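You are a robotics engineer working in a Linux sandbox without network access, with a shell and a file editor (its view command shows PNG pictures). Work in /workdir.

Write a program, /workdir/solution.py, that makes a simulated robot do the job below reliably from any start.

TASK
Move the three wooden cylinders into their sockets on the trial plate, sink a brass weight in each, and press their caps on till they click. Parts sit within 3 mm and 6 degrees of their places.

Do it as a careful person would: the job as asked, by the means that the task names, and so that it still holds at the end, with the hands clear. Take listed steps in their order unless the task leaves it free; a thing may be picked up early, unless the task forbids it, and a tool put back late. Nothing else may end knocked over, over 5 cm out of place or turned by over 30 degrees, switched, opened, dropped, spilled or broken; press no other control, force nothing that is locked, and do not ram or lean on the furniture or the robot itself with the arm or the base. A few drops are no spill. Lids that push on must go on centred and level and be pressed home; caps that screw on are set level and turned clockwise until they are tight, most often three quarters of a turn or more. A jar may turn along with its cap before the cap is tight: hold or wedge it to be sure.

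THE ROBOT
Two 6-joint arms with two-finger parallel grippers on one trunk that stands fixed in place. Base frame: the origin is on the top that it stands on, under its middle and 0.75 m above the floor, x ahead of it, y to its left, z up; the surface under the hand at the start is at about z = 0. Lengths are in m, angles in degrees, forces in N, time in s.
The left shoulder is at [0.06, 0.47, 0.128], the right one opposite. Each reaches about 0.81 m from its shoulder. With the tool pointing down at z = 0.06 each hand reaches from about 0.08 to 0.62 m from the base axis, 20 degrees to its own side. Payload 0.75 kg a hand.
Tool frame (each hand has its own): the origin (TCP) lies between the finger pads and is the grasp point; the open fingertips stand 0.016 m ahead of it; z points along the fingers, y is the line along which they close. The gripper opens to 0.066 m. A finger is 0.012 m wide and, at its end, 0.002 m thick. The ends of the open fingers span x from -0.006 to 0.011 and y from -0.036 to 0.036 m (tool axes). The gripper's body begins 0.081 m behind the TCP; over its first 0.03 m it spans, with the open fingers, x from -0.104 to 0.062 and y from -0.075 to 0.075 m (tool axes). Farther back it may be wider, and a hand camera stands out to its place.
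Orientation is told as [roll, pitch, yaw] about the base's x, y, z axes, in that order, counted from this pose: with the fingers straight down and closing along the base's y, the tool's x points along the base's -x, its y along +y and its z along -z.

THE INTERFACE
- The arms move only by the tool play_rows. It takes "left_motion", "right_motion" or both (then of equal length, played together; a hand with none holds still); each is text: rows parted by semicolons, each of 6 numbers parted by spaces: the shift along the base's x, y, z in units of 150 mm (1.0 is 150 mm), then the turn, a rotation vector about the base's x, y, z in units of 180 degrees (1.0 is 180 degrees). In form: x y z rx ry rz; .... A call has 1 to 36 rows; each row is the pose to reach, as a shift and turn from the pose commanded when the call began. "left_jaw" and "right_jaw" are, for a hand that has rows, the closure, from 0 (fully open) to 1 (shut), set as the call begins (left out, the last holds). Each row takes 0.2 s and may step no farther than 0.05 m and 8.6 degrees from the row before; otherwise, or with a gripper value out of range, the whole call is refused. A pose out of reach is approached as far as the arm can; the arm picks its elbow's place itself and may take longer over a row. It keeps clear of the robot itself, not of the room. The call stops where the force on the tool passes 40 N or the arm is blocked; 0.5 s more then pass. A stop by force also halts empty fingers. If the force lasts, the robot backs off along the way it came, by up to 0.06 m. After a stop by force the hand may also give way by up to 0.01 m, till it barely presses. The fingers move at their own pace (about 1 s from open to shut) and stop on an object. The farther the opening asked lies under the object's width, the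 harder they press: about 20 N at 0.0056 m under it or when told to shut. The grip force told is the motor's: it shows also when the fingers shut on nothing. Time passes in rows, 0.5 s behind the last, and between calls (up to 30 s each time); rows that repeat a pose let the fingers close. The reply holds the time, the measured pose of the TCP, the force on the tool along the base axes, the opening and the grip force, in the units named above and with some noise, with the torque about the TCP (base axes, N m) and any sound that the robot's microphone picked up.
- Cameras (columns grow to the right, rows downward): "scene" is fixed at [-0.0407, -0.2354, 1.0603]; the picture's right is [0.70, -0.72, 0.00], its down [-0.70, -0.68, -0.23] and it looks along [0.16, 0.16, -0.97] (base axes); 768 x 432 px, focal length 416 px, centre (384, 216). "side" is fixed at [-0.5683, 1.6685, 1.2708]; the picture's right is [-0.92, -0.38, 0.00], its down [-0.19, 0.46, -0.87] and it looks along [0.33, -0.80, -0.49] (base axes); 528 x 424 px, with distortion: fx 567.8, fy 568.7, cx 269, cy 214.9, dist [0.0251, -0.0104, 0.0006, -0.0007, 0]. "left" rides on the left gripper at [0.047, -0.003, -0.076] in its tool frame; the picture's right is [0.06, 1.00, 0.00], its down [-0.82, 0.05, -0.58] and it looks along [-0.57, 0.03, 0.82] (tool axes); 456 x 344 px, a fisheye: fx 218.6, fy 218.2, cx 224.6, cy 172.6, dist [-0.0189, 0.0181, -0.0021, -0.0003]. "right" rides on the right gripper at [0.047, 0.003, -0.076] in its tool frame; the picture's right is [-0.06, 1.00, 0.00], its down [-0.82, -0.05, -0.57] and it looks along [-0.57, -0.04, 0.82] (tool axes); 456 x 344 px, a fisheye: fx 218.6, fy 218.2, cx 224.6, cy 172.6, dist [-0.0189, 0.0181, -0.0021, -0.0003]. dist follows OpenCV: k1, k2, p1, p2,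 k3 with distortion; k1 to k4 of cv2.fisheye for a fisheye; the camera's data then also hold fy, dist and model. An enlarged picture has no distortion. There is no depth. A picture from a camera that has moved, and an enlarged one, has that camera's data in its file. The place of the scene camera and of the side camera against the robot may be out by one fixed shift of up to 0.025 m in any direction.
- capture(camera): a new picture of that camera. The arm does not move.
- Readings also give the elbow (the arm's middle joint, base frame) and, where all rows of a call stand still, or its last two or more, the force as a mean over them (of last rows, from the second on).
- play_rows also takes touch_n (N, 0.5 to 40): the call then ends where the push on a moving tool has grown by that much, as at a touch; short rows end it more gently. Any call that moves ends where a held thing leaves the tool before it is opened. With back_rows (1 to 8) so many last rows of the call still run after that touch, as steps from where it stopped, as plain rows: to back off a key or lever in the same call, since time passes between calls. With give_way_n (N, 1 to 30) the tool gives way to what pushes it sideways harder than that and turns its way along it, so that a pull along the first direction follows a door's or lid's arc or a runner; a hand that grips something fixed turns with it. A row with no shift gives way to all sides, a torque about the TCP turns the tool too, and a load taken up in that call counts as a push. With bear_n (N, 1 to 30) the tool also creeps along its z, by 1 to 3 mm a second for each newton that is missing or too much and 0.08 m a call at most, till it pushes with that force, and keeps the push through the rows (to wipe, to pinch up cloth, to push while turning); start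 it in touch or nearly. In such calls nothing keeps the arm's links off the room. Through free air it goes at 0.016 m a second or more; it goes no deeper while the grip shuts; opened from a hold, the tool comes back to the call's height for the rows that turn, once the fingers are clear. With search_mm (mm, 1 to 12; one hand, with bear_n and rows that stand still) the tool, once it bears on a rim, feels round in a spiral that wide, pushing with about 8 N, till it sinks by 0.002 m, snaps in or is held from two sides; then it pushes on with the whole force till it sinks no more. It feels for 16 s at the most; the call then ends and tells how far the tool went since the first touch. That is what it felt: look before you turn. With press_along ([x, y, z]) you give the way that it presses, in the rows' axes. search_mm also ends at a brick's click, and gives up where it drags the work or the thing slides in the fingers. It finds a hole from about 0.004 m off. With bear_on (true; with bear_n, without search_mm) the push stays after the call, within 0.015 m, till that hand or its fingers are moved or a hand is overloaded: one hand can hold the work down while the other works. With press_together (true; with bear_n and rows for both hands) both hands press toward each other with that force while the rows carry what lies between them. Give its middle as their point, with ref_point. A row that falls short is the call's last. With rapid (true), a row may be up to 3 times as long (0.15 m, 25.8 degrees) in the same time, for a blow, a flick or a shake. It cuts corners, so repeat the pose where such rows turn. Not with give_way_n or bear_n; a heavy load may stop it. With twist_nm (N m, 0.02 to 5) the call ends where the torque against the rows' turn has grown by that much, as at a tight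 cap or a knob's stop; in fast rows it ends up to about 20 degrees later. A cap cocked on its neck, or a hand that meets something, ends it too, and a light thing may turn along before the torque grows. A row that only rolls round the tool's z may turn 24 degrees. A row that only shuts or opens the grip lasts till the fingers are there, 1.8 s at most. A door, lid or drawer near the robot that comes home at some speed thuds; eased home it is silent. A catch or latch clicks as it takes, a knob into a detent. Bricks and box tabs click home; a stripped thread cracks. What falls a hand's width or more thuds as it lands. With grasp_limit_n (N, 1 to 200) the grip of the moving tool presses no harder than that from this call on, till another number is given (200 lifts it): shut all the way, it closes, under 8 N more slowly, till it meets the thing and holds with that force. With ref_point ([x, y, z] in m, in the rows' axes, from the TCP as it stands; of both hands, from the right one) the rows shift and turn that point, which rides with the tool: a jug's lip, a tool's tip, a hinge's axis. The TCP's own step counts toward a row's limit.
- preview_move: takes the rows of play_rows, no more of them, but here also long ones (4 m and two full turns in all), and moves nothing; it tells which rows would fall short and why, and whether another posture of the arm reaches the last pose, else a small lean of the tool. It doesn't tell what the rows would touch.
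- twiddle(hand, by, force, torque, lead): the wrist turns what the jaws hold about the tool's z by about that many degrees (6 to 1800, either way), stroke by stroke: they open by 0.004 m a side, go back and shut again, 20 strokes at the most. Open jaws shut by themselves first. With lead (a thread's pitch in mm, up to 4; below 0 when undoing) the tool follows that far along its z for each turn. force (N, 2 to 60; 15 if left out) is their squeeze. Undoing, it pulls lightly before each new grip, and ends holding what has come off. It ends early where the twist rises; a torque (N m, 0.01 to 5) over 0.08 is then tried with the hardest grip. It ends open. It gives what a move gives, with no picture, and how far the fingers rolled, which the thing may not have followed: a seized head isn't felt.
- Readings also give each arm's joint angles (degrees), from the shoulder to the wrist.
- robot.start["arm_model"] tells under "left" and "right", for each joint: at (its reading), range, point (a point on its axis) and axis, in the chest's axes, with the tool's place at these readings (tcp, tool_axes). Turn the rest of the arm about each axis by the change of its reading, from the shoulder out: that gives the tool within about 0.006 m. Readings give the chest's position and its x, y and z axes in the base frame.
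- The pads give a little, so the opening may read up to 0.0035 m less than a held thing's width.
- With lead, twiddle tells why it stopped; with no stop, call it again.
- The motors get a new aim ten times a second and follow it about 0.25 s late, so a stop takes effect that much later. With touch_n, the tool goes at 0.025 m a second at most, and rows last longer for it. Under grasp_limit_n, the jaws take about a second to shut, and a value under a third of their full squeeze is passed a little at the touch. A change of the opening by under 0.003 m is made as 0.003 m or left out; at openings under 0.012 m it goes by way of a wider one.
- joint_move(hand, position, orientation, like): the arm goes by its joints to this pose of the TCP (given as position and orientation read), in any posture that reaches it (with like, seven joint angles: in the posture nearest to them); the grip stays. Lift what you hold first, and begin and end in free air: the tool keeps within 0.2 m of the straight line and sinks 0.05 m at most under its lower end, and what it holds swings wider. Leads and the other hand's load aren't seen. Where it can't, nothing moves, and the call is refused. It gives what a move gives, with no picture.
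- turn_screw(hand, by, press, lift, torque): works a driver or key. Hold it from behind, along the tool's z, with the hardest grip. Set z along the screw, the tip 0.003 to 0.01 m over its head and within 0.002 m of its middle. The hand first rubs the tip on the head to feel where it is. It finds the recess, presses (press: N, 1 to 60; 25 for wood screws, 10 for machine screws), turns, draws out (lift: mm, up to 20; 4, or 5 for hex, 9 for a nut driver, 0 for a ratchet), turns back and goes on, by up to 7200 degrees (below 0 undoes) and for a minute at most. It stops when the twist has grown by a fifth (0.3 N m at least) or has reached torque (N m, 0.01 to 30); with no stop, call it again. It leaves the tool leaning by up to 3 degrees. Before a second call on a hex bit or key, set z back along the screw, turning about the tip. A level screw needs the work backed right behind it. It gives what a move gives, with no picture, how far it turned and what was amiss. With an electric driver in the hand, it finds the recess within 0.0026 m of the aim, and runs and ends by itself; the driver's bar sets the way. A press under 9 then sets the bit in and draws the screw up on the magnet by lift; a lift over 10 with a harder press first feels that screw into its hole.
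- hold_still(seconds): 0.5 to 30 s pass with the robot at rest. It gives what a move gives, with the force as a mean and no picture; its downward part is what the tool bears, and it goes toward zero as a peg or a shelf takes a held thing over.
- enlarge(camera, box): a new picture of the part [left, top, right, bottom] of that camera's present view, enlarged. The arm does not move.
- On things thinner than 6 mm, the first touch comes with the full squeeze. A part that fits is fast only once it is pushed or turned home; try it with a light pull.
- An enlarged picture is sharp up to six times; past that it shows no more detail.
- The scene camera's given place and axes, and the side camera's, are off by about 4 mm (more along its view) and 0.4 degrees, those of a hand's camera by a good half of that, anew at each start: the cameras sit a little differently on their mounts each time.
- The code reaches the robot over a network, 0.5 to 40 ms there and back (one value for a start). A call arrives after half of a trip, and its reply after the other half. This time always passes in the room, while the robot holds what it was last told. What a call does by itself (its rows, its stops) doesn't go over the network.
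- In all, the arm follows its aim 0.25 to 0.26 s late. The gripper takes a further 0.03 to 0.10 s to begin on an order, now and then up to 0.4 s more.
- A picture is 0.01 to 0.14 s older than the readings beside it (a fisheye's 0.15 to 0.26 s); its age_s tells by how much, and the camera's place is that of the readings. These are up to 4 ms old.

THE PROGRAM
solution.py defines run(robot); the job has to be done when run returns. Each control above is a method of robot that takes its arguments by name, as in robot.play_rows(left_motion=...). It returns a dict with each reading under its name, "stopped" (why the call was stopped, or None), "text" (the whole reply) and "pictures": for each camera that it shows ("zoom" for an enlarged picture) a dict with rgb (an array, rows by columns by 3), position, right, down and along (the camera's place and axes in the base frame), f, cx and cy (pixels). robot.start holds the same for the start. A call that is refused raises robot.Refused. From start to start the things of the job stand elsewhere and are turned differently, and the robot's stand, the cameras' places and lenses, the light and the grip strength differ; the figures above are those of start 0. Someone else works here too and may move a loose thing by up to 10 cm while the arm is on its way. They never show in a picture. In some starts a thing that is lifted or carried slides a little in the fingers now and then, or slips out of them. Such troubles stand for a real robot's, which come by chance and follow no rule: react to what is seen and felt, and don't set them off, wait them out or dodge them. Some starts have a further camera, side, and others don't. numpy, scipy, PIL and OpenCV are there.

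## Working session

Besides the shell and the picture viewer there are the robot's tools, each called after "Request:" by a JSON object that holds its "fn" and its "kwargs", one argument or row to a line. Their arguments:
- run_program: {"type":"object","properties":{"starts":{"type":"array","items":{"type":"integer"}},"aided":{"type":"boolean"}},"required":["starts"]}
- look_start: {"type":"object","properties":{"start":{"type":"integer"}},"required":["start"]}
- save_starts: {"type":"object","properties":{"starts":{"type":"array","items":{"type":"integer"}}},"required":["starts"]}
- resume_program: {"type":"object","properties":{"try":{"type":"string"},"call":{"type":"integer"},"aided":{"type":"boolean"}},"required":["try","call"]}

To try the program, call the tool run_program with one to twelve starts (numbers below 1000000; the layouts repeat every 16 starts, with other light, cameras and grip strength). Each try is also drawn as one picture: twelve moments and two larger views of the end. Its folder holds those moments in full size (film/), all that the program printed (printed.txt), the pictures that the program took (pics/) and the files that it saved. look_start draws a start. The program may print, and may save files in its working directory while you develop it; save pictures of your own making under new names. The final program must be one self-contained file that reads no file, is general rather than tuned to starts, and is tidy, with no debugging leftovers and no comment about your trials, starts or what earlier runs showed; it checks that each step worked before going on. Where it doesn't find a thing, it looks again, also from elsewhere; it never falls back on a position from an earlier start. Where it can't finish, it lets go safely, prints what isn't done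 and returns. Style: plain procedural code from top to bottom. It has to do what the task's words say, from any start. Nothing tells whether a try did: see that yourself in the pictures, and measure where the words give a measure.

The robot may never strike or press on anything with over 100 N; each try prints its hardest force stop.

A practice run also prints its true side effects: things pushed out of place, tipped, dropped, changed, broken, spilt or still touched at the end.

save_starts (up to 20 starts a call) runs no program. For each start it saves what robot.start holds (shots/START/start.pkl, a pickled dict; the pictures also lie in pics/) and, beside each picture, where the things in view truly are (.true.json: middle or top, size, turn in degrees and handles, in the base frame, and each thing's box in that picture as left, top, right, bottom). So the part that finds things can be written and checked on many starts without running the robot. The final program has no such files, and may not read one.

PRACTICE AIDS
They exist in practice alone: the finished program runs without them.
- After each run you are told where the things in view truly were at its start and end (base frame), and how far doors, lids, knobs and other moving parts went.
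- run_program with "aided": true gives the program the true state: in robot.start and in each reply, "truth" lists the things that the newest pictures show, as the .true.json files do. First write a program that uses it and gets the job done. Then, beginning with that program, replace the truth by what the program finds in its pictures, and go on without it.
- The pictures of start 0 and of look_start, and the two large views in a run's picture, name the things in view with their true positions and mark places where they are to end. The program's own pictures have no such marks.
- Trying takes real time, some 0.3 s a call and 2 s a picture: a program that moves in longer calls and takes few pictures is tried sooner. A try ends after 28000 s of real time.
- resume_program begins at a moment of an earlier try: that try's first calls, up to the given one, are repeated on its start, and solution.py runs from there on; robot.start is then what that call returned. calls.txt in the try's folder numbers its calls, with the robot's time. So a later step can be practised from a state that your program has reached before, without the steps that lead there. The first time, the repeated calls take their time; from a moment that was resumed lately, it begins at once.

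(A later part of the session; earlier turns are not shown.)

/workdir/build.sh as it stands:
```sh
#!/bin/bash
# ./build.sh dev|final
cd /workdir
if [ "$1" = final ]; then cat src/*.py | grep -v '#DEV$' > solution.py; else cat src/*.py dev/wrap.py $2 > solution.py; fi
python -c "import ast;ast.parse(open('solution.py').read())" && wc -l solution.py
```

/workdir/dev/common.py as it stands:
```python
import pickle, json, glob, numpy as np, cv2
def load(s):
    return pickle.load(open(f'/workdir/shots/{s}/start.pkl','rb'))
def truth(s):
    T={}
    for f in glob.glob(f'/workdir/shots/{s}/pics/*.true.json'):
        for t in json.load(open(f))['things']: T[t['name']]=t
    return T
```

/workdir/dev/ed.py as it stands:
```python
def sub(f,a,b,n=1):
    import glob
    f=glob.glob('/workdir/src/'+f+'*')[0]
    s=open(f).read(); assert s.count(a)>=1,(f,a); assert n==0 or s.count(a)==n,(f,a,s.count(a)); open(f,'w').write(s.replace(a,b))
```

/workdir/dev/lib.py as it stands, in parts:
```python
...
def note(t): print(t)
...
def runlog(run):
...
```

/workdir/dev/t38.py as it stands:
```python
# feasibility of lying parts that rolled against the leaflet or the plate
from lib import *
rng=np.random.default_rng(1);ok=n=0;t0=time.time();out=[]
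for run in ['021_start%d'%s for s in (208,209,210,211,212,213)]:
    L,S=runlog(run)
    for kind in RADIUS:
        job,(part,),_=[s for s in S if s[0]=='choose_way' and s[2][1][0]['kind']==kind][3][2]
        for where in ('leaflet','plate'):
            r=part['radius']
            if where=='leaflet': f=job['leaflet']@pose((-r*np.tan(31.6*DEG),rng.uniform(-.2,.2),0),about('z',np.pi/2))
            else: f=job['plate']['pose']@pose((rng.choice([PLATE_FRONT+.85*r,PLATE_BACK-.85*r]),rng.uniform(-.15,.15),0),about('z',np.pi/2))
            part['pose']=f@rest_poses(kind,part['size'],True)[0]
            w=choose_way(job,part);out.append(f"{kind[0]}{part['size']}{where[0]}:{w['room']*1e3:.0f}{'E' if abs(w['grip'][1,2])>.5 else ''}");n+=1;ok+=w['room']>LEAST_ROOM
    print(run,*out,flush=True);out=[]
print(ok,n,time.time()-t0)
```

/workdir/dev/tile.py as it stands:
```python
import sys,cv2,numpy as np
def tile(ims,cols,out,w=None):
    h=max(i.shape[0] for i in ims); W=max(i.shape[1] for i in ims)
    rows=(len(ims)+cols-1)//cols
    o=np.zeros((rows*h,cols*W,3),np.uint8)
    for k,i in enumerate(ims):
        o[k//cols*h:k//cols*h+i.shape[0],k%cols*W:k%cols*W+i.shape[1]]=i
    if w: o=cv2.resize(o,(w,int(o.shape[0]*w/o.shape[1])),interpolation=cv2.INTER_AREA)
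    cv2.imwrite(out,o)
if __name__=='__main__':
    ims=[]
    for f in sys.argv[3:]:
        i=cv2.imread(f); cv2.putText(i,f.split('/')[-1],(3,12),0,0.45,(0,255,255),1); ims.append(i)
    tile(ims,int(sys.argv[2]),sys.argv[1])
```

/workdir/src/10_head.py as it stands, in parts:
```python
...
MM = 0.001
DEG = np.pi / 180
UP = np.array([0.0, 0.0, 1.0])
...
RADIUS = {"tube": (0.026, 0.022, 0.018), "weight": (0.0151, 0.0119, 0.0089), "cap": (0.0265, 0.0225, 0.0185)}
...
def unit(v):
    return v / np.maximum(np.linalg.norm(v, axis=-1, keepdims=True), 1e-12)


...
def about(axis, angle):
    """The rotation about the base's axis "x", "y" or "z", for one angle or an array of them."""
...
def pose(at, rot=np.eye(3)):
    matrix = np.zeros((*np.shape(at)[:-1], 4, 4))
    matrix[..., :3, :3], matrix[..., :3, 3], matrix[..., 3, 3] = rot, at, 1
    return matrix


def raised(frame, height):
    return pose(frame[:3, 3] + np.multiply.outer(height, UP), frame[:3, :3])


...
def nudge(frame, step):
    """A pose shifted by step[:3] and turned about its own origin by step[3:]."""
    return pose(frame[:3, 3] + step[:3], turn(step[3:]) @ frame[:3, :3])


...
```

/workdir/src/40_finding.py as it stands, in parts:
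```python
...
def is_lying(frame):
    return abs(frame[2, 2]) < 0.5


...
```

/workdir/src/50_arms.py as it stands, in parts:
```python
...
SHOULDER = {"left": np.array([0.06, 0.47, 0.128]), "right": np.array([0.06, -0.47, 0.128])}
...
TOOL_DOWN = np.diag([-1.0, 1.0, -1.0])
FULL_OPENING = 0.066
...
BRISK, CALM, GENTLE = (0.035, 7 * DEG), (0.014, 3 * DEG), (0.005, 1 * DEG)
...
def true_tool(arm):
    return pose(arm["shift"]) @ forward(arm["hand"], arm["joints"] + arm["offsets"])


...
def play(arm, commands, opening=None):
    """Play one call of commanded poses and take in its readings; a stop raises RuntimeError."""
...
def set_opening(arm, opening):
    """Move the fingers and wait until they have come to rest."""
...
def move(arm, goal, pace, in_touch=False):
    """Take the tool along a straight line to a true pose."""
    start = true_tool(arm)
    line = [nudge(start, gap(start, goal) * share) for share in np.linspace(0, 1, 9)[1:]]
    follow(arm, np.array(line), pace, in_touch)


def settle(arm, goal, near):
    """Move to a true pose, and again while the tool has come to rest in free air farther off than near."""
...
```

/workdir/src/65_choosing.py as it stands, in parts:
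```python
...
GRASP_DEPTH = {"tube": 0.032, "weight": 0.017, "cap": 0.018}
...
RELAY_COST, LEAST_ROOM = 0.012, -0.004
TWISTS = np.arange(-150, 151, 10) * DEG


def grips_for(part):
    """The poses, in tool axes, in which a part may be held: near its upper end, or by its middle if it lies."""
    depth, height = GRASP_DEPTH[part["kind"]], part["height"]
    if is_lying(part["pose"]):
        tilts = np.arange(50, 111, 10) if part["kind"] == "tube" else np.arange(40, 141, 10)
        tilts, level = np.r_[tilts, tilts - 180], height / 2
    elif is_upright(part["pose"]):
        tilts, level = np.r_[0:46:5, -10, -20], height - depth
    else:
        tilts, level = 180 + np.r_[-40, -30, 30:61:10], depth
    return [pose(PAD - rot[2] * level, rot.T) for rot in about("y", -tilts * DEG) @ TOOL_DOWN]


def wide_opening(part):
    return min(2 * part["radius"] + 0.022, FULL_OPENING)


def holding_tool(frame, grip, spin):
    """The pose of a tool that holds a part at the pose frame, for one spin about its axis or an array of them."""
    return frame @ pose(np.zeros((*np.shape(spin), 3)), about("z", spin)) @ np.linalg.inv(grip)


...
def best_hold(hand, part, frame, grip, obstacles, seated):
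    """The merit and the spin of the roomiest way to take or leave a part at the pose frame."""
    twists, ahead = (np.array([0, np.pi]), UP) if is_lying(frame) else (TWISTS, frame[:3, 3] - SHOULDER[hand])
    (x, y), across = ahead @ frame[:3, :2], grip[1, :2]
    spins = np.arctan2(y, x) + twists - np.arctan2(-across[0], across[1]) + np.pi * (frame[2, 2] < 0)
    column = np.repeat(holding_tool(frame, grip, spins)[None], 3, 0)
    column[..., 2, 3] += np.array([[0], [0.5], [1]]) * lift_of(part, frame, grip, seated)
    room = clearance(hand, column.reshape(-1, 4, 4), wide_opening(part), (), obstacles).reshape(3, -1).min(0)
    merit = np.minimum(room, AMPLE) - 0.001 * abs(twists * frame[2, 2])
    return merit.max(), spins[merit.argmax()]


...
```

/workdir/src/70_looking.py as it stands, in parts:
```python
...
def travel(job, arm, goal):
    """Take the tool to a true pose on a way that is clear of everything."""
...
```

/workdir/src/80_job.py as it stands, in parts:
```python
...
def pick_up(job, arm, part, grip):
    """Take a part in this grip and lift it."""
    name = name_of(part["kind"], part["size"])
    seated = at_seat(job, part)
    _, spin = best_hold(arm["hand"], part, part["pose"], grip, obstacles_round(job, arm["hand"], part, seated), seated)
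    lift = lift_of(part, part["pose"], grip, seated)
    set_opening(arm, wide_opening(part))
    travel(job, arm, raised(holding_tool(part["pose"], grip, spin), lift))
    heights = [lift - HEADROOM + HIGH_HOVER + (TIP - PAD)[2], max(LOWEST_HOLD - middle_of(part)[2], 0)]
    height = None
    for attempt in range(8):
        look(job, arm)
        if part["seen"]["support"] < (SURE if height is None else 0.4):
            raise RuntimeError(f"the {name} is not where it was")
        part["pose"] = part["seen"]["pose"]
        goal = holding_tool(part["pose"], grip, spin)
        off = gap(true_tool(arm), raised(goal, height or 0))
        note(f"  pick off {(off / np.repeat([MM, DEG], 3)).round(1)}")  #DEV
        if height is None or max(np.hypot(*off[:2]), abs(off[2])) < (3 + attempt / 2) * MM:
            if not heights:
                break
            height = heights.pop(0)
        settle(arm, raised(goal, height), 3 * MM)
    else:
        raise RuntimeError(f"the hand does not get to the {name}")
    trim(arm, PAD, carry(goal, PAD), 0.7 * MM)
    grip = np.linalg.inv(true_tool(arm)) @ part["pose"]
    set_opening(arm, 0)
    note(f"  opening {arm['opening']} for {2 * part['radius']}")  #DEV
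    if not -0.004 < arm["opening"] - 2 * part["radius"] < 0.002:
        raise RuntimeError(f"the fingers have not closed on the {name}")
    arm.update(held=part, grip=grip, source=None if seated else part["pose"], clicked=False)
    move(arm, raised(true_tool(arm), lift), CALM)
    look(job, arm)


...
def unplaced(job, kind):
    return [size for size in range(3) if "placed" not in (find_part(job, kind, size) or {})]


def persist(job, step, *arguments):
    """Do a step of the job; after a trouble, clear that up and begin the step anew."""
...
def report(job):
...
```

```bash
cd /workdir/dev; cp -r ../src /tmp/src_021; sed -i "s/==kind\]\[3\]\[2\]/==kind][-2][2]/; s/(208,209,210,211,212,213)/(208,215,210,211,212,213)/" t38.py; python - <<'E'
from ed import sub
sub('65','''TWISTS = np.arange(-150, 151, 10) * DEG
''','''TWISTS, LEANS = np.arange(-150, 151, 10) * DEG, np.arange(-50, 51, 10) * DEG
''')
sub('65','''    """The poses, in tool axes, in which a part may be held: near its upper end, or by its middle if it lies."""
    depth, height = GRASP_DEPTH[part["kind"]], part["height"]
''','''    """The poses, in tool axes, in which a part may be held: near its top, or if it lies by its middle or its ends."""
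    depth, height, by_the_ends = GRASP_DEPTH[part["kind"]], part["height"], []
''')
sub('65','''        tilts, level = np.r_[tilts, tilts - 180], height / 2
''','''        tilts, level = np.r_[tilts, tilts - 180], height / 2
        if height < FULL_OPENING:
            by_the_ends = about("x", np.array([-90, 90]) * DEG)
''')
sub('65','''for rot in about("y", -tilts * DEG) @ TOOL_DOWN]
''','''for rot in (*about("y", -tilts * DEG) @ TOOL_DOWN, *by_the_ends)]
''')
sub('65','''def wide_opening(part):
    return min(2 * part["radius"] + 0.022, FULL_OPENING)
''','''def width_in(part, grip):
    """How far a part keeps the fingers apart in this grip."""
    return part["height"] if abs(grip[1, 2]) > 0.5 else 2 * part["radius"]


def wide_opening(part, grip):
    return min(width_in(part, grip) + (0.012 if is_lying(part["pose"]) else 0.022), FULL_OPENING)
''')
a=open('../src/65_choosing.py').read()
i=a.index('    twists, ahead = ');j=a.index('    column = np.repeat')
sub('65',a[i:j],'''    opening = wide_opening(dict(part, pose=frame), grip)
    if is_lying(frame):
        finger_dip = (opening / 2 + 2 * MM) * np.hypot(*grip[1, :2]) * abs(np.sin(LEANS)) + 4 * MM
        turns, ahead, front, cost = LEANS[finger_dip < part["radius"]], -UP, grip[2, :2], 0.01
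    else:
        front = np.sign(frame[2, 2]) * np.array([grip[1, 1], -grip[1, 0]])
        turns, ahead, cost = TWISTS, frame[:3, 3] - SHOULDER[hand], 0.001
    x, y = ahead @ frame[:3, :2]
    spins = np.arctan2(y, x) + turns - np.arctan2(front[1], front[0])
''')
sub('65','column.reshape(-1, 4, 4), wide_opening(part), ()','column.reshape(-1, 4, 4), opening, ()')
sub('65','0.001 * abs(twists * frame[2, 2])','cost * abs(turns)')
sub('80','''    set_opening(arm, wide_opening(part))
    travel(job, arm, raised(holding_tool(part["pose"], grip, spin), lift))
''','''    goal, arm["grip"] = holding_tool(part["pose"], grip, spin), grip
    approach = unit(UP - goal[2, 1] * goal[:3, 1])
    set_opening(arm, wide_opening(part, grip))
    travel(job, arm, raised(goal, lift))
''')
sub('80','''raised(goal, height or 0))''','''pose((height or 0) * approach) @ goal)''')
sub('80','''settle(arm, raised(goal, height), 3 * MM)''','''settle(arm, pose(height * approach) @ goal, 3 * MM)''')
sub('80','''arm["opening"] - 2 * part["radius"] < 0.002''','''arm["opening"] - width_in(part, grip) < 0.002''')
sub('80','''set_opening(arm, wide_opening(part))''','''set_opening(arm, wide_opening(part, arm["grip"]))''',2)
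E
timeout 570 python t38.py
```

```text
021_start208 t2l:-1007 t2p:5 w0l:7E w0p:12 c1l:11E c1p:20E
021_start215 t2l:-1007 t2p:22 w1l:-1004E w1p:24E c0l:9E c0p:12
021_start210 t2l:-1007 t2p:0 w1l:1E w1p:4E c1l:-1008 c1p:-1
021_start211 t2l:-1007 t2p:19 w2l:-1005E w2p:2E c0l:19E c0p:25
021_start212 t2l:-1007 t2p:5 w2l:-1012 w2p:-1009 c1l:-3E c1p:7
021_start213 t2l:-1007 t2p:22 w2l:-1013 w2p:21E c1l:15E c1p:17E
24 36 402.13594222068787
```

```bash
cd /workdir/dev; python - <<'E'
from ed import sub
sub('65','grip[2, :2], 0.01','grip[2, :2], 0.003')
sub('60','(3, 2, 11, 6)','(3, 1, 11, 5)')
sub('65','RELAY_COST, LEAST_ROOM = 0.012, -0.004','RELAY_COST, LEAST_ROOM = 0.012, -0.008')
E
cat > x_drop2.py <<'E'


DROP = {"done": set()}
_pick_up = pick_up
def pick_up(job, arm, part, grip):
    _pick_up(job, arm, part, grip)
    at = true_tool(arm)[:3, 3]
    if part["kind"] in DROP["done"] or abs(at[1] - job["leaflet"][1, 3]) > 0.19:
        return
    DROP["done"].add(part["kind"])
    note(f"== DROP {part['kind']}{part['size']} at {at.round(3)}")
    if part["kind"] == "tube":
        move(arm, nudge(true_tool(arm), np.array([0, 0, 0, 14 * np.sign(at[1]) * DEG, 3 * DEG, 0])), CALM)
    else:
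        move(arm, nudge(true_tool(arm), np.array([0, 0, 0, 25 * np.sign(at[1]) * DEG, 8 * DEG, 0])), CALM)
    play(arm, [pose((0.008 * k, 0, 0.005 * k)) @ arm["command"] for k in (1, 2, 3)], min(arm["opening"] + 0.012, FULL_OPENING))
    play(arm, [arm["command"]], 0)
    raise RuntimeError("test drop")
E
cat > x_resume.py <<'E'


def _run(robot):
    job = pickle.load(open("/workdir/tmp/resume.pkl", "rb"))
    job["robot"] = robot
    for arm in job["arms"].values():
        arm["robot"] = robot
    try:
        for kind in list(RADIUS)[:job.get("kinds", 3)]:
            while unplaced(job, kind):
                persist(job, carry_next, kind)
    finally:
        report(job)
E
cat > mkresume.py <<'E'
from lib import *
L,S=runlog(sys.argv[1]);s=[s for s in S if s[0]=='choose_way' and s[1]<=int(sys.argv[2])+1][-1];job=s[2][0];job['kinds']=int(sys.argv[3]);print('resume at call',s[1]-1,L[s[1]-1][0],L[s[1]-1][2].get('time'))
pickle.dump(job,open('/workdir/tmp/resume.pkl','wb'))
E
python mkresume.py 021_start209 372 2; sed -n 370,373p ../runs/021_start209/calls.txt; timeout 500 python t38.py; cd ..; ./build.sh dev dev/x_resume.py
```

```text
resume at call 372 enlarge None
370 374.4 s play_rows
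371 374.6 s capture
372 374.7 s enlarge
373 384.6 s capture
021_start208 t2l:-2 t2p:5 w0l:10E w0p:15 c1l:16E c1p:23E
021_start215 t2l:-2 t2p:24 w1l:-1E w1p:24E c0l:11E c0p:12
021_start210 t2l:-2 t2p:3 w1l:5E w1p:6E c1l:-4 c1p:1
021_start211 t2l:-2 t2p:21 w2l:-1E w2p:4E c0l:21E c0p:26
021_start212 t2l:-2 t2p:8 w2l:-1009 w2p:-7 c1l:-0 c1p:10
021_start213 t2l:-2 t2p:22 w2l:-1012 w2p:21E c1l:16E c1p:23E
34 36 391.7278311252594
1894 solution.py
```

Request:
{"fn": "resume_program", "kwargs": {
  "try": "021_start209",
  "call": 372,
  "aided": true
}}

```text
start 209: the program ran to its end; ended at 505 s after 113 calls; force stops 0; side effects: none; picture: runs/022_start209/film.png
truly, at the start (base frame, m): tall wooden cylinder middle [0.3, -0.245, 0.09], turned 148.0 degrees; large brass weight middle [0.292, 0.081, 0.026], turned 106.0 degrees; medium wooden cylinder middle [0.225, 0.258, 0.075], turned -36.0 degrees; medium brass weight middle [0.384, -0.284, 0.026], turned 19.0 degrees; short wooden cylinder middle [0.356, 0.311, 0.06], turned -57.0 degrees; small brass weight middle [0.071, -0.188, 0.026], turned -112.0 degrees; large cylinder cap middle [0.15, -0.283, 0.016], turned -159.0 degrees; medium cylinder cap middle [-0.015, 0.199, 0.016], turned 78.0 degrees; small cylinder cap middle [0.006, -0.15, 0.016], turned 34.0 degrees; leaflet middle [0.506, -0.004, 0.133], turned -88.0 degrees
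truly, at the end (base frame, m): tall wooden cylinder middle [0.215, 0.074, 0.098], turned -144.0 degrees; large brass weight middle [0.215, 0.075, 0.176], turned -147.0 degrees; medium wooden cylinder middle [0.216, -0.021, 0.083], turned -55.0 degrees; medium brass weight middle [0.216, -0.02, 0.146], turned 32.0 degrees; short wooden cylinder middle [0.216, -0.114, 0.068], turned -40.0 degrees; small brass weight middle [0.215, -0.114, 0.116], turned -132.0 degrees; large cylinder cap middle [0.15, -0.283, 0.016], turned -159.0 degrees; medium cylinder cap middle [-0.015, 0.199, 0.016], turned 78.0 degrees; small cylinder cap middle [0.006, -0.15, 0.016], turned 34.0 degrees; leaflet middle [0.506, -0.004, 0.133], turned -88.0 degrees; sticky notes middle [0.545, -0.52, 0.005], turned -102.0 degrees
Not done: the large cap is not in its place; the medium cap is not in its place; the small cap is not in its place
END real 236 cpu 24 MB 158
```

```bash
cd /workdir; grep -E "==|TROUBLE|left:|pick off|opening" runs/022_start209/notes.txt | cut -c1-170; ./build.sh dev dev/x_drop2.py
```

```text
[1 375s] == large weight left tilt -180 room 15 from [0.388 0.139 0.015] [-0.  1.  0.] relay (array([0.068, 0.197, 0.015]), array([0.9, 0.5, 0. ]))
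[5 400s]   pick off [ -0.7  -7.3 -50.2   0.4  -0.4   0.4]
[8 402s]   pick off [-0.3 -0.1  0.1 -0.2 -0.4 -0.4]
[10 404s]   pick off [ 0.3 -0.7  0.4  0.3 -0.1 -0.3]
[13 408s]   opening 0.0508 for 0.0302
[33 427s]   left: seated False support 1.00 home False clicked False
[35 427s] == large weight left tilt -40 room 26 from [0.089 0.212 0.015] [0.9 0.5 0. ] relay (array([0.09, 0.21, 0.  ]), array([0., 0., 1.]))
[39 436s]   pick off [  3.4  -4.3 -46.1  -3.2   0.6  -0.4]
[42 438s]   pick off [-0.1  0.4  0.7 -0.1 -0.1 -0.3]
[44 440s]   pick off [ 1.1 -2.3  0.7 -0.1 -0.1  1.6]
[49 445s]   opening 0.0297 for 0.0302
[70 466s]   left: seated False support 0.89 home False clicked False
[72 466s] == large weight left tilt 10 room 30 from [0.089 0.212 0.026] [ 0. -0.  1.] relay None
[76 472s]   pick off [ -1.4  -1.8 -55.1   0.9   0.9   0.4]
[78 474s]   pick off [-0.7 -1.5  1.5 -0.4 -0.1 -0.3]
[80 476s]   pick off [-1.2 -2.  -0.1 -0.3  0.1 -0.3]
[85 480s]   opening 0.0294 for 0.0302
[113 505s]   left: seated True support 0.87 home True clicked False
1899 solution.py
```

Request:
{"fn": "run_program", "kwargs": {
  "starts": [304,305,306,309,312,314],
  "aided": true
}}

```text
start 304: the program ran to its end; ended at 794 s after 729 calls; force stops 0; side effects: none; picture: runs/023_start304/film.png
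truly, at the start (base frame, m): tall wooden cylinder middle [0.129, -0.349, 0.09], turned -64.0 degrees; large brass weight middle [0.103, -0.072, 0.026], turned -41.0 degrees; medium wooden cylinder middle [0.32, 0.143, 0.075], turned 144.0 degrees; medium brass weight middle [0.21, -0.238, 0.026], turned -126.0 degrees; short wooden cylinder middle [0.134, 0.33, 0.06], turned 67.0 degrees; small brass weight middle [0.1, -0.142, 0.026], turned -132.0 degrees; large cylinder cap middle [0.242, -0.342, 0.016], turned 7.0 degrees; medium cylinder cap middle [0.092, 0.046, 0.016], turned -11.0 degrees; small cylinder cap middle [0.268, -0.228, 0.016], turned 144.0 degrees; leaflet middle [0.503, 0.034, 0.133], turned -91.0 degrees; sticky notes middle [0.545, -0.52, 0.005], turned -102.0 degrees
truly, at the end (base frame, m): tall wooden cylinder middle [0.214, 0.075, 0.098], turned -165.0 degrees; large brass weight middle [0.215, 0.075, 0.176], turned -43.0 degrees; medium wooden cylinder middle [0.215, -0.02, 0.083], turned 115.0 degrees; medium brass weight middle [0.216, -0.02, 0.146], turned -82.0 degrees; short wooden cylinder middle [0.215, -0.114, 0.068], turned -144.0 degrees; small brass weight middle [0.215, -0.114, 0.116], turned -135.0 degrees; large cylinder cap middle [0.214, 0.075, 0.19], turned 27.0 degrees; medium cylinder cap middle [0.215, -0.02, 0.16], turned 56.0 degrees; small cylinder cap middle [0.215, -0.114, 0.13], turned 162.0 degrees; notebook middle [0.505, 0.48, 0.007], turned -84.0 degrees; sticky notes middle [0.545, -0.52, 0.005], turned -102.0 degrees
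Trouble: test drop
Trouble: test drop
Trouble: test drop
All three cylinders are in their sockets, weighted and capped.
END real 1268 cpu 78 MB 221

start 305: the program ran to its end; ended at 1036 s after 965 calls; force stops 1, the hardest at 47 N; side effects: none; picture: runs/023_start305/film.png
truly, at the start (base frame, m): tall wooden cylinder middle [0.3, -0.245, 0.09], turned 148.0 degrees; large brass weight middle [0.292, 0.081, 0.026], turned 106.0 degrees; medium wooden cylinder middle [0.225, 0.258, 0.075], turned -36.0 degrees; medium brass weight middle [0.384, -0.284, 0.026], turned 19.0 degrees; short wooden cylinder middle [0.356, 0.311, 0.06], turned -57.0 degrees; small brass weight middle [0.071, -0.188, 0.026], turned -111.0 degrees; large cylinder cap middle [0.15, -0.283, 0.016], turned -159.0 degrees; medium cylinder cap middle [-0.015, 0.199, 0.016], turned 78.0 degrees; small cylinder cap middle [0.006, -0.15, 0.016], turned 34.0 degrees; leaflet middle [0.506, -0.003, 0.133], turned -88.0 degrees; notebook middle [0.505, 0.48, 0.007], turned -84.0 degrees
truly, at the end (base frame, m): tall wooden cylinder middle [0.216, 0.075, 0.098], turned -131.0 degrees; large brass weight middle [0.216, 0.074, 0.176], turned 157.0 degrees; medium wooden cylinder middle [0.215, -0.021, 0.083], turned -56.0 degrees; medium brass weight middle [0.215, -0.021, 0.146], turned 92.0 degrees; short wooden cylinder middle [0.215, -0.114, 0.068], turned -121.0 degrees; small brass weight middle [0.215, -0.114, 0.116], turned -78.0 degrees; large cylinder cap middle [0.216, 0.075, 0.19], turned 153.0 degrees; medium cylinder cap middle [0.215, -0.021, 0.16], turned 122.0 degrees; small cylinder cap middle [0.215, -0.114, 0.13], turned -168.0 degrees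; notebook middle [0.505, 0.48, 0.007], turned -84.0 degrees; sticky notes middle [0.545, -0.52, 0.005], turned -102.0 degrees; oil can middle [0.545, 0.721, 0.093], turned -75.0 degrees
Trouble: test drop
Trouble: test drop
Trouble: stopped in row 7 (left hand): the held thing left the tool; the commanded pose is now the measured one
Trouble: test drop
Trouble: stopped in row 1 (right hand): the force on the tool passed its limit at 47 N (the readings are from after the stop); the commanded pose is now the measured one
All three cylinders are in their sockets, weighted and capped.
END real 1767 cpu 202 MB 221

start 306: the program ran to its end; ended at 418 s after 407 calls; force stops 0; side effects: none; picture: runs/023_start306/film.png
truly, at the start (base frame, m): tall wooden cylinder middle [0.189, -0.136, 0.09], turned 24.0 degrees; large brass weight middle [0.405, 0.346, 0.026], turned -65.0 degrees; medium wooden cylinder middle [0.05, 0.189, 0.075], turned 143.0 degrees; medium brass weight middle [0.01, -0.325, 0.026], turned 33.0 degrees; short wooden cylinder middle [0.163, 0.298, 0.06], turned -142.0 degrees; small brass weight middle [0.326, -0.365, 0.026], turned -106.0 degrees; large cylinder cap middle [0.132, -0.003, 0.016], turned -21.0 degrees; medium cylinder cap middle [0.314, 0.271, 0.016], turned -92.0 degrees; small cylinder cap middle [0.322, -0.239, 0.016], turned -178.0 degrees; leaflet middle [0.486, -0.014, 0.133], turned -96.0 degrees
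truly, at the end (base frame, m): tall wooden cylinder middle [0.164, -0.297, 0.026], turned -6.0 degrees; large brass weight middle [0.405, 0.346, 0.026], turned -65.0 degrees; medium wooden cylinder middle [0.265, 0.029, 0.083], turned 170.0 degrees; medium brass weight middle [0.01, -0.325, 0.026], turned 33.0 degrees; short wooden cylinder middle [0.266, -0.064, 0.068], turned -166.0 degrees; small brass weight middle [0.326, -0.365, 0.026], turned -106.0 degrees; large cylinder cap middle [0.132, -0.003, 0.016], turned -21.0 degrees; medium cylinder cap middle [0.314, 0.271, 0.016], turned -92.0 degrees; small cylinder cap middle [0.322, -0.239, 0.016], turned -178.0 degrees; notebook middle [0.555, 0.53, 0.007], turned -84.0 degrees
Trouble: test drop
Trouble: there is no clear way for the right arm
Trouble: stopped in row 6 (left hand): the held thing left the tool; the commanded pose is now the measured one
Trouble: there is no clear way for the right arm
Trouble: there is no clear way for the right arm
Trouble: there is no clear way for the right arm
Trouble: there is no clear way for the right arm
Trouble: there is no clear way for the right arm
Trouble: there is no clear way for the right arm
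Trouble: there is no clear way for the right arm
Trouble: there is no clear way for the right arm
Trouble: there is no clear way for the right arm
Trouble: there is no clear way for the right arm
Trouble: there is no clear way for the right arm
Not done: the large cylinder is not in its place; the large weight is not in its place; the medium weight is not in its place; the small weight is not in its place; the large cap is not in its place; the medium cap is not in its place; the small cap is not in its place
END real 687 cpu 59 MB 221

start 309: the program ran to its end; ended at 791 s after 707 calls; force stops 0; side effects: none; picture: runs/023_start309/film.png
truly, at the start (base frame, m): tall wooden cylinder middle [0.242, -0.398, 0.09], turned 0.0 degrees; large brass weight middle [0.265, 0.219, 0.026], turned 24.0 degrees; medium wooden cylinder middle [0.173, -0.024, 0.075], turned 127.0 degrees; medium brass weight middle [0.281, -0.266, 0.026], turned 167.0 degrees; short wooden cylinder middle [0.392, 0.113, 0.06], turned -100.0 degrees; small brass weight middle [0.31, -0.307, 0.026], turned 109.0 degrees; large cylinder cap middle [0.412, -0.35, 0.016], turned 165.0 degrees; medium cylinder cap middle [0.422, 0.024, 0.016], turned 109.0 degrees; small cylinder cap middle [0.451, -0.174, 0.016], turned 4.0 degrees; notebook middle [0.605, 0.43, 0.007], turned -84.0 degrees; oil can middle [0.645, 0.671, 0.093], turned -75.0 degrees; scrap tray middle [0.335, 0.83, 0.013], turned -90.0 degrees
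truly, at the end (base frame, m): tall wooden cylinder middle [0.316, 0.025, 0.098], turned 79.0 degrees; large brass weight middle [0.316, 0.025, 0.176], turned 17.0 degrees; medium wooden cylinder middle [0.315, -0.069, 0.083], turned 108.0 degrees; medium brass weight middle [0.316, -0.069, 0.146], turned 103.0 degrees; short wooden cylinder middle [0.316, -0.164, 0.068], turned -133.0 degrees; small brass weight middle [0.315, -0.164, 0.116], turned 127.0 degrees; large cylinder cap middle [0.316, 0.025, 0.19], turned -133.0 degrees; medium cylinder cap middle [0.315, -0.069, 0.16], turned 138.0 degrees; small cylinder cap middle [0.316, -0.164, 0.13], turned 64.0 degrees
Trouble: test drop
Trouble: test drop
All three cylinders are in their sockets, weighted and capped.
END real 1278 cpu 120 MB 221

start 312: the program ran to its end; ended at 617 s after 551 calls; force stops 1, the hardest at 40 N; side effects: none; picture: runs/023_start312/film.png
truly, at the start (base frame, m): tall wooden cylinder middle [0.378, -0.023, 0.09], turned -143.0 degrees; large brass weight middle [0.457, 0.315, 0.026], turned -101.0 degrees; medium wooden cylinder middle [0.302, 0.305, 0.075], turned 93.0 degrees; medium brass weight middle [0.389, -0.198, 0.026], turned -79.0 degrees; short wooden cylinder middle [0.166, 0.315, 0.06], turned 20.0 degrees; small brass weight middle [0.332, -0.199, 0.026], turned -155.0 degrees; large cylinder cap middle [0.285, -0.373, 0.016], turned -150.0 degrees; medium cylinder cap middle [0.174, 0.14, 0.016], turned -82.0 degrees; small cylinder cap middle [0.092, -0.296, 0.016], turned -173.0 degrees; leaflet middle [0.556, 0.011, 0.133], turned -90.0 degrees
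truly, at the end (base frame, m): tall wooden cylinder middle [0.353, -0.186, 0.026], turned 145.0 degrees; large brass weight middle [0.457, 0.315, 0.026], turned -101.0 degrees; medium wooden cylinder middle [0.275, 0.025, 0.086], turned 64.0 degrees; medium brass weight middle [0.39, -0.199, 0.026], turned -79.0 degrees; short wooden cylinder middle [0.265, -0.065, 0.068], turned -18.0 degrees; small brass weight middle [0.4, -0.279, 0.009], turned 145.0 degrees; large cylinder cap middle [0.285, -0.373, 0.016], turned -150.0 degrees; medium cylinder cap middle [0.174, 0.14, 0.016], turned -82.0 degrees; small cylinder cap middle [0.092, -0.296, 0.016], turned -173.0 degrees; notebook middle [0.555, 0.53, 0.007], turned -84.0 degrees; leaflet middle [0.556, 0.011, 0.133], turned -90.0 degrees
Trouble: test drop
Trouble: stopped in row 17 (right hand): the force on the tool passed its limit at 40 N (the readings are from after the stop); the commanded pose is now the measured one
Trouble: the large cylinder is not where it was
Trouble: the large cylinder is not where it was
Trouble: the large cylinder is not where it was
Trouble: the large cylinder is not where it was
Trouble: the large cylinder is not where it was
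Trouble: the large cylinder is not where it was
Trouble: the large cylinder is not where it was
Trouble: the large cylinder is not where it was
Trouble: there is no clear way for the right arm
Trouble: the large cylinder is not where it was
Not done: the large cylinder is not in its place; the large weight is not in its place; the medium weight is not in its place; the small weight is not in its place; the large cap is not in its place; the medium cap is not in its place; the small cap is not in its place
END real 1038 cpu 116 MB 221

start 314: the program ran to its end; ended at 1015 s after 882 calls; force stops 0; side effects: none; picture: runs/023_start314/film.png
truly, at the start (base frame, m): tall wooden cylinder middle [0.397, -0.129, 0.09], turned 130.0 degrees; large brass weight middle [0.302, 0.407, 0.026], turned -125.0 degrees; medium wooden cylinder middle [0.364, 0.158, 0.075], turned 133.0 degrees; medium brass weight middle [0.122, -0.268, 0.026], turned -111.0 degrees; short wooden cylinder middle [0.206, 0.232, 0.06], turned 132.0 degrees; small brass weight middle [0.309, -0.208, 0.026], turned -17.0 degrees; large cylinder cap middle [0.146, -0.341, 0.016], turned 71.0 degrees; medium cylinder cap middle [0.148, 0.147, 0.016], turned 65.0 degrees; small cylinder cap middle [0.325, -0.294, 0.016], turned -56.0 degrees; leaflet middle [0.554, -0.021, 0.133], turned -88.0 degrees; sticky notes middle [0.595, -0.47, 0.005], turned -102.0 degrees
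truly, at the end (base frame, m): tall wooden cylinder middle [0.265, 0.125, 0.098], turned -174.0 degrees; large brass weight middle [0.265, 0.124, 0.176], turned -173.0 degrees; medium wooden cylinder middle [0.265, 0.029, 0.083], turned 11.0 degrees; medium brass weight middle [0.266, 0.029, 0.146], turned 11.0 degrees; short wooden cylinder middle [0.265, -0.064, 0.068], turned 122.0 degrees; small brass weight middle [0.265, -0.065, 0.116], turned 102.0 degrees; large cylinder cap middle [0.265, 0.125, 0.19], turned 135.0 degrees; medium cylinder cap middle [0.265, 0.029, 0.16], turned -90.0 degrees; small cylinder cap middle [0.265, -0.064, 0.13], turned -28.0 degrees; notebook middle [0.555, 0.53, 0.007], turned -84.0 degrees
Trouble: test drop
Trouble: the medium cylinder is not where it was
Trouble: test drop
Trouble: test drop
All three cylinders are in their sockets, weighted and capped.
END real 1686 cpu 159 MB 221
```

```bash
cd /workdir; for s in 305 306 312; do echo "--- $s"; grep -E "==|TROUBLE|left:|travel.* -[0-9]+\. " runs/023_start$s/notes.txt | sed -E 's/array//g; s/ +/ /g' | cut -c1-160 | grep -v "left: seated True support .... home True" | head -36; done
```

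```text
--- 305
[21 21s] == medium cylinder left tilt 10 room 30 from [0.219 0.255 0.075] [-0. -0. 1.] relay None
[79 80s] == large cylinder right tilt 10 room 30 from [ 0.294 -0.249 0.09 ] [-0. -0. 1.] relay (([0.11, 0. , 0. ]), ([0., 0., 1.]))
[114 124s] left: seated False support 0.98 home False clicked False
[115 124s] == large cylinder left tilt 10 room 30 from [ 0.109 -0.001 0.09 ] [ 0. -0. 1.] relay None
[129 144s] == DROP tube0 at [ 0.111 -0.004 0.221]
[132 149s] TROUBLE test drop
[136 153s] left: seated False support 0.05 home False clicked False
[138 153s] == large cylinder left tilt 10 room 30 from [ 0.099 -0.038 0.09 ] [-0. 0. 1.] relay None
[188 199s] == small cylinder left tilt 15 room 29 from [0.35 0.308 0.06 ] [-0. -0. 1.] relay (([ 0.33, -0.01, 0. ]), ([0., 0., 1.]))
[222 236s] left: seated False support 0.98 home False clicked False
[223 236s] == small cylinder right tilt 10 room 30 from [ 0.329 -0.009 0.06 ] [-0. 0. 1.] relay None
[273 288s] == medium weight right tilt 10 room 29 from [ 0.378 -0.288 0.026] [ 0. -0. 1.] relay None
[318 330s] == small weight right tilt 10 room 30 from [ 0.064 -0.192 0.026] [-0. -0. 1.] relay None
[331 345s] == DROP weight2 at [ 0.064 -0.191 0.1 ]
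[334 351s] TROUBLE test drop
[338 354s] left: seated False support 0.21 home False clicked False
[340 354s] == large weight left tilt -20 room 24 from [0.286 0.077 0.026] [ 0. -0. 1.] relay (([0.33, 0. , 0. ]), ([0., 0., 1.]))
[379 402s] left: seated False support 0.90 home False clicked False
[380 402s] == large weight left tilt 10 room 29 from [ 0.332 -0.001 0.025] [-0. -0. 1.] relay None
[396 422s] TROUBLE stopped in row 7 (left hand): the held thing left the tool; the commanded pose is now the measured one
[400 426s] left: seated False support 0.00 home False clicked False
[404 426s] == large weight left tilt 20 room 29 from [0.374 0.06 0.026] [0. 0. 1.] relay None
[447 465s] == small weight right tilt 60 room 13 from [ 0.062 -0.17 0.009] [ 0.2 1. -0. ] relay (([0.33, 0. , 0. ]), ([0., 0., 1.]))
[488 513s] left: seated False support 1.00 home False clicked False
[489 513s] == small weight right tilt 10 room 29 from [0.328 0.001 0.026] [0. 0. 1.] relay None
[532 552s] == medium cap left tilt 15 room 30 from [-0.022 0.195 0.016] [ 0. -0. 1.] relay None
[584 605s] == small cap right tilt 10 room 29 from [-0.001 -0.154 0.016] [-0. 0. 1.] relay None
[599 625s] == DROP cap2 at [-0.004 -0.155 0.081]
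[602 631s] TROUBLE test drop
[606 634s] left: seated False support 0.00 home False clicked False
[737 752s] == large cap right tilt 30 room 29 from [ 0.143 -0.287 0.016] [-0. 0. 1.] relay None
[800 829s] == small cap right tilt -130 room 19 from [-0.055 -0.251 0.016] [ 0. 0. -1.] relay (([ 0.33 , -0.066, 0.018]), ([0., 1., 0.]))
[825 867s] TROUBLE stopped in row 1 (right hand): the force on the tool passed its limit at 47 N (the readings are from after the stop); the commanded pose is n
[829 870s] left: seated False support 1.00 home False clicked True
[831 870s] == small cap right tilt -130 room 19 from [-0.057 -0.247 0.016] [ 0. 0. -1.] relay (([ 0.33 , -0.066, 0.018]), ([0., 1., 0.]))
[871 929s] left: seated False support 1.00 home False clicked False
--- 306
[21 20s] == medium cylinder left tilt 10 room 30 from [0.053 0.192 0.075] [-0. 0. 1.] relay None
[69 72s] == large cylinder right tilt 25 room 29 from [ 0.195 -0.131 0.09 ] [-0. 0. 1.] relay (([0.09, 0.11, 0. ]), ([0., 0., 1.]))
[85 95s] == DROP tube0 at [ 0.197 -0.133 0.223]
[88 100s] TROUBLE test drop
[92 104s] left: seated False support 0.00 home False clicked False
[97 104s] == large cylinder right tilt 70 room 29 from [ 0.184 -0.274 0.026] [-0. -1. -0.] relay (([0.08, 0.22, 0. ]), ([0., 0., 1.]))
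[99 110s] travel right to [ 0.187 -0.281 0.097] room [ 77. -16. -16.]
[99 110s] TROUBLE there is no clear way for the right arm
[103 113s] left: seated False support 0.94 home False clicked False
[105 113s] == small cylinder left tilt 15 room 30 from [0.165 0.303 0.06 ] [-0. 0. 1.] relay (([ 0.17, -0.07, 0. ]), ([0., 0., 1.]))
[120 135s] TROUBLE stopped in row 6 (left hand): the held thing left the tool; the commanded pose is now the measured one
[124 139s] left: seated False support 1.00 home False clicked False
[125 139s] == small cylinder left tilt 15 room 30 from [0.165 0.3 0.06 ] [-0. -0. 1.] relay (([ 0.17, -0.07, 0. ]), ([0., 0., 1.]))
[160 177s] left: seated False support 1.00 home False clicked False
[161 177s] == small cylinder right tilt 10 room 30 from [ 0.169 -0.07 0.06 ] [-0. -0. 1.] relay None
[215 234s] == large cylinder right tilt 60 room 26 from [ 0.184 -0.274 0.026] [-0. -1. -0.] relay (([0.08, 0.18, 0. ]), ([0., 0., 1.]))
[217 238s] travel right to [ 0.187 -0.282 0.096] room [43. -9. -9.]
[217 238s] TROUBLE there is no clear way for the right arm
[221 240s] left: seated False support 0.00 home False clicked False
[257 266s] == large cylinder right tilt 60 room 26 from [ 0.184 -0.273 0.026] [-0. -1. -0.] relay (([0.08, 0.18, 0. ]), ([0., 0., 1.]))
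[259 270s] travel right to [ 0.186 -0.282 0.096] room [79. -9. -9.]
[259 270s] TROUBLE there is no clear way for the right arm
[263 273s] left: seated False support 1.00 home False clicked False
[265 273s] == large cylinder right tilt 70 room 26 from [ 0.183 -0.274 0.026] [-0. -1. 0.] relay (([0.08, 0.18, 0. ]), ([0., 0., 1.]))
[267 276s] travel right to [ 0.186 -0.281 0.097] room [ 76. -17. -17.]
[267 276s] TROUBLE there is no clear way for the right arm
[271 279s] left: seated False support 1.00 home False clicked False
[273 279s] == large cylinder right tilt 60 room 26 from [ 0.183 -0.274 0.026] [-0. -1. 0.] relay (([0.08, 0.18, 0. ]), ([0., 0., 1.]))
[275 283s] travel right to [ 0.186 -0.282 0.096] room [74. -9. -9.]
[275 283s] TROUBLE there is no clear way for the right arm
[279 286s] left: seated False support 1.00 home False clicked False
[281 286s] == large cylinder right tilt 70 room 26 from [ 0.183 -0.274 0.026] [-0. -1. 0.] relay (([0.08, 0.18, 0. ]), ([0., 0., 1.]))
[283 289s] travel right to [ 0.186 -0.281 0.097] room [ 75. -17. -17.]
[283 289s] TROUBLE there is no clear way for the right arm
[287 292s] left: seated False support 0.99 home False clicked False
[289 292s] == large cylinder right tilt 60 room 26 from [ 0.183 -0.274 0.026] [-0. -1. 0.] relay (([0.08, 0.18, 0. ]), ([0., 0., 1.]))
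--- 312
[21 22s] == medium cylinder left tilt 10 room 30 from [0.302 0.306 0.075] [-0. -0. 1.] relay None
[73 76s] == large cylinder right tilt 20 room 30 from [ 0.38 -0.022 0.09 ] [-0. -0. 1.] relay (([0.14, 0. , 0. ]), ([0., 0., 1.]))
[89 99s] == DROP tube0 at [ 0.381 -0.021 0.225]
[92 105s] TROUBLE test drop
[96 109s] left: seated False support 0.04 home False clicked False
[107 109s] == small cylinder left tilt 10 room 30 from [0.166 0.315 0.06 ] [-0. -0. 1.] relay (([0.14, 0. , 0. ]), ([0., 0., 1.]))
[107 109s] travel right to [ 0.28 -0.47 0.32] room [-36. -36. 62.]
[144 158s] left: seated False support 1.00 home False clicked False
[145 158s] == small cylinder right tilt 10 room 30 from [0.139 0.002 0.06 ] [-0. 0. 1.] relay None
[194 214s] == large cylinder right tilt 60 room -3 from [ 0.357 -0.185 0.026] [-0.6 -0.8 -0. ] relay (([0.08, 0.24, 0. ]), ([0., 0., 1.]))
[204 253s] TROUBLE stopped in row 17 (right hand): the force on the tool passed its limit at 40 N (the readings are from after the stop); the commanded pose is 
[208 260s] left: seated False support 0.87 home False clicked False
[210 260s] == large cylinder right tilt 70 room -7 from [ 0.36 -0.186 0.026] [-0.5 -0.8 -0. ] relay (([0.08, 0.24, 0. ]), ([0., 0., 1.]))
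[212 265s] travel right to [ 0.351 -0.189 0.095] room [-326. -326. 3.]
[227 320s] TROUBLE the large cylinder is not where it was
[231 323s] left: seated False support 0.00 home False clicked False
[241 323s] travel right to [ 0.28 -0.47 0.32] room [-538. -538. 62.]
[251 336s] travel right to [ 0.28 -0.47 0.32] room [-278. -278. 62.]
[258 346s] == large cylinder right tilt 60 room -5 from [ 0.358 -0.186 0.026] [-0.6 -0.8 -0. ] relay (([0.08, 0.24, 0. ]), ([0., 0., 1.]))
[261 355s] travel right to [ 0.35 -0.19 0.094] room [-21. -21. 30.]
[264 360s] TROUBLE the large cylinder is not where it was
[268 364s] left: seated False support 0.00 home False clicked False
[278 364s] travel right to [ 0.28 -0.47 0.32] room [-199. -199. 62.]
[288 370s] travel right to [ 0.28 -0.47 0.32] room [-133. -133. 62.]
[295 380s] == large cylinder right tilt 60 room -5 from [ 0.358 -0.187 0.026] [-0.6 -0.8 -0. ] relay (([0.08, 0.24, 0. ]), ([0., 0., 1.]))
[298 389s] travel right to [ 0.349 -0.19 0.094] room [-172. -172. 30.]
[301 390s] TROUBLE the large cylinder is not where it was
[305 394s] left: seated False support 0.00 home False clicked False
[309 394s] travel right to [ 0.28 -0.47 0.32] room [-99. -99. 62.]
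[313 399s] travel right to [ 0.28 -0.47 0.32] room [-137. -137. 62.]
[320 407s] == large cylinder right tilt 60 room -4 from [ 0.358 -0.187 0.026] [-0.6 -0.8 -0. ] relay (([0.08, 0.24, 0. ]), ([0., 0., 1.]))
[323 416s] travel right to [ 0.349 -0.191 0.094] room [-180. -180. 30.]
[326 418s] TROUBLE the large cylinder is not where it was
[330 423s] left: seated False support 0.00 home False clicked False
[340 423s] travel right to [ 0.28 -0.47 0.32] room [-474. -474. 62.]
[344 429s] travel right to [ 0.28 -0.47 0.32] room [-73. -73. 62.]
```

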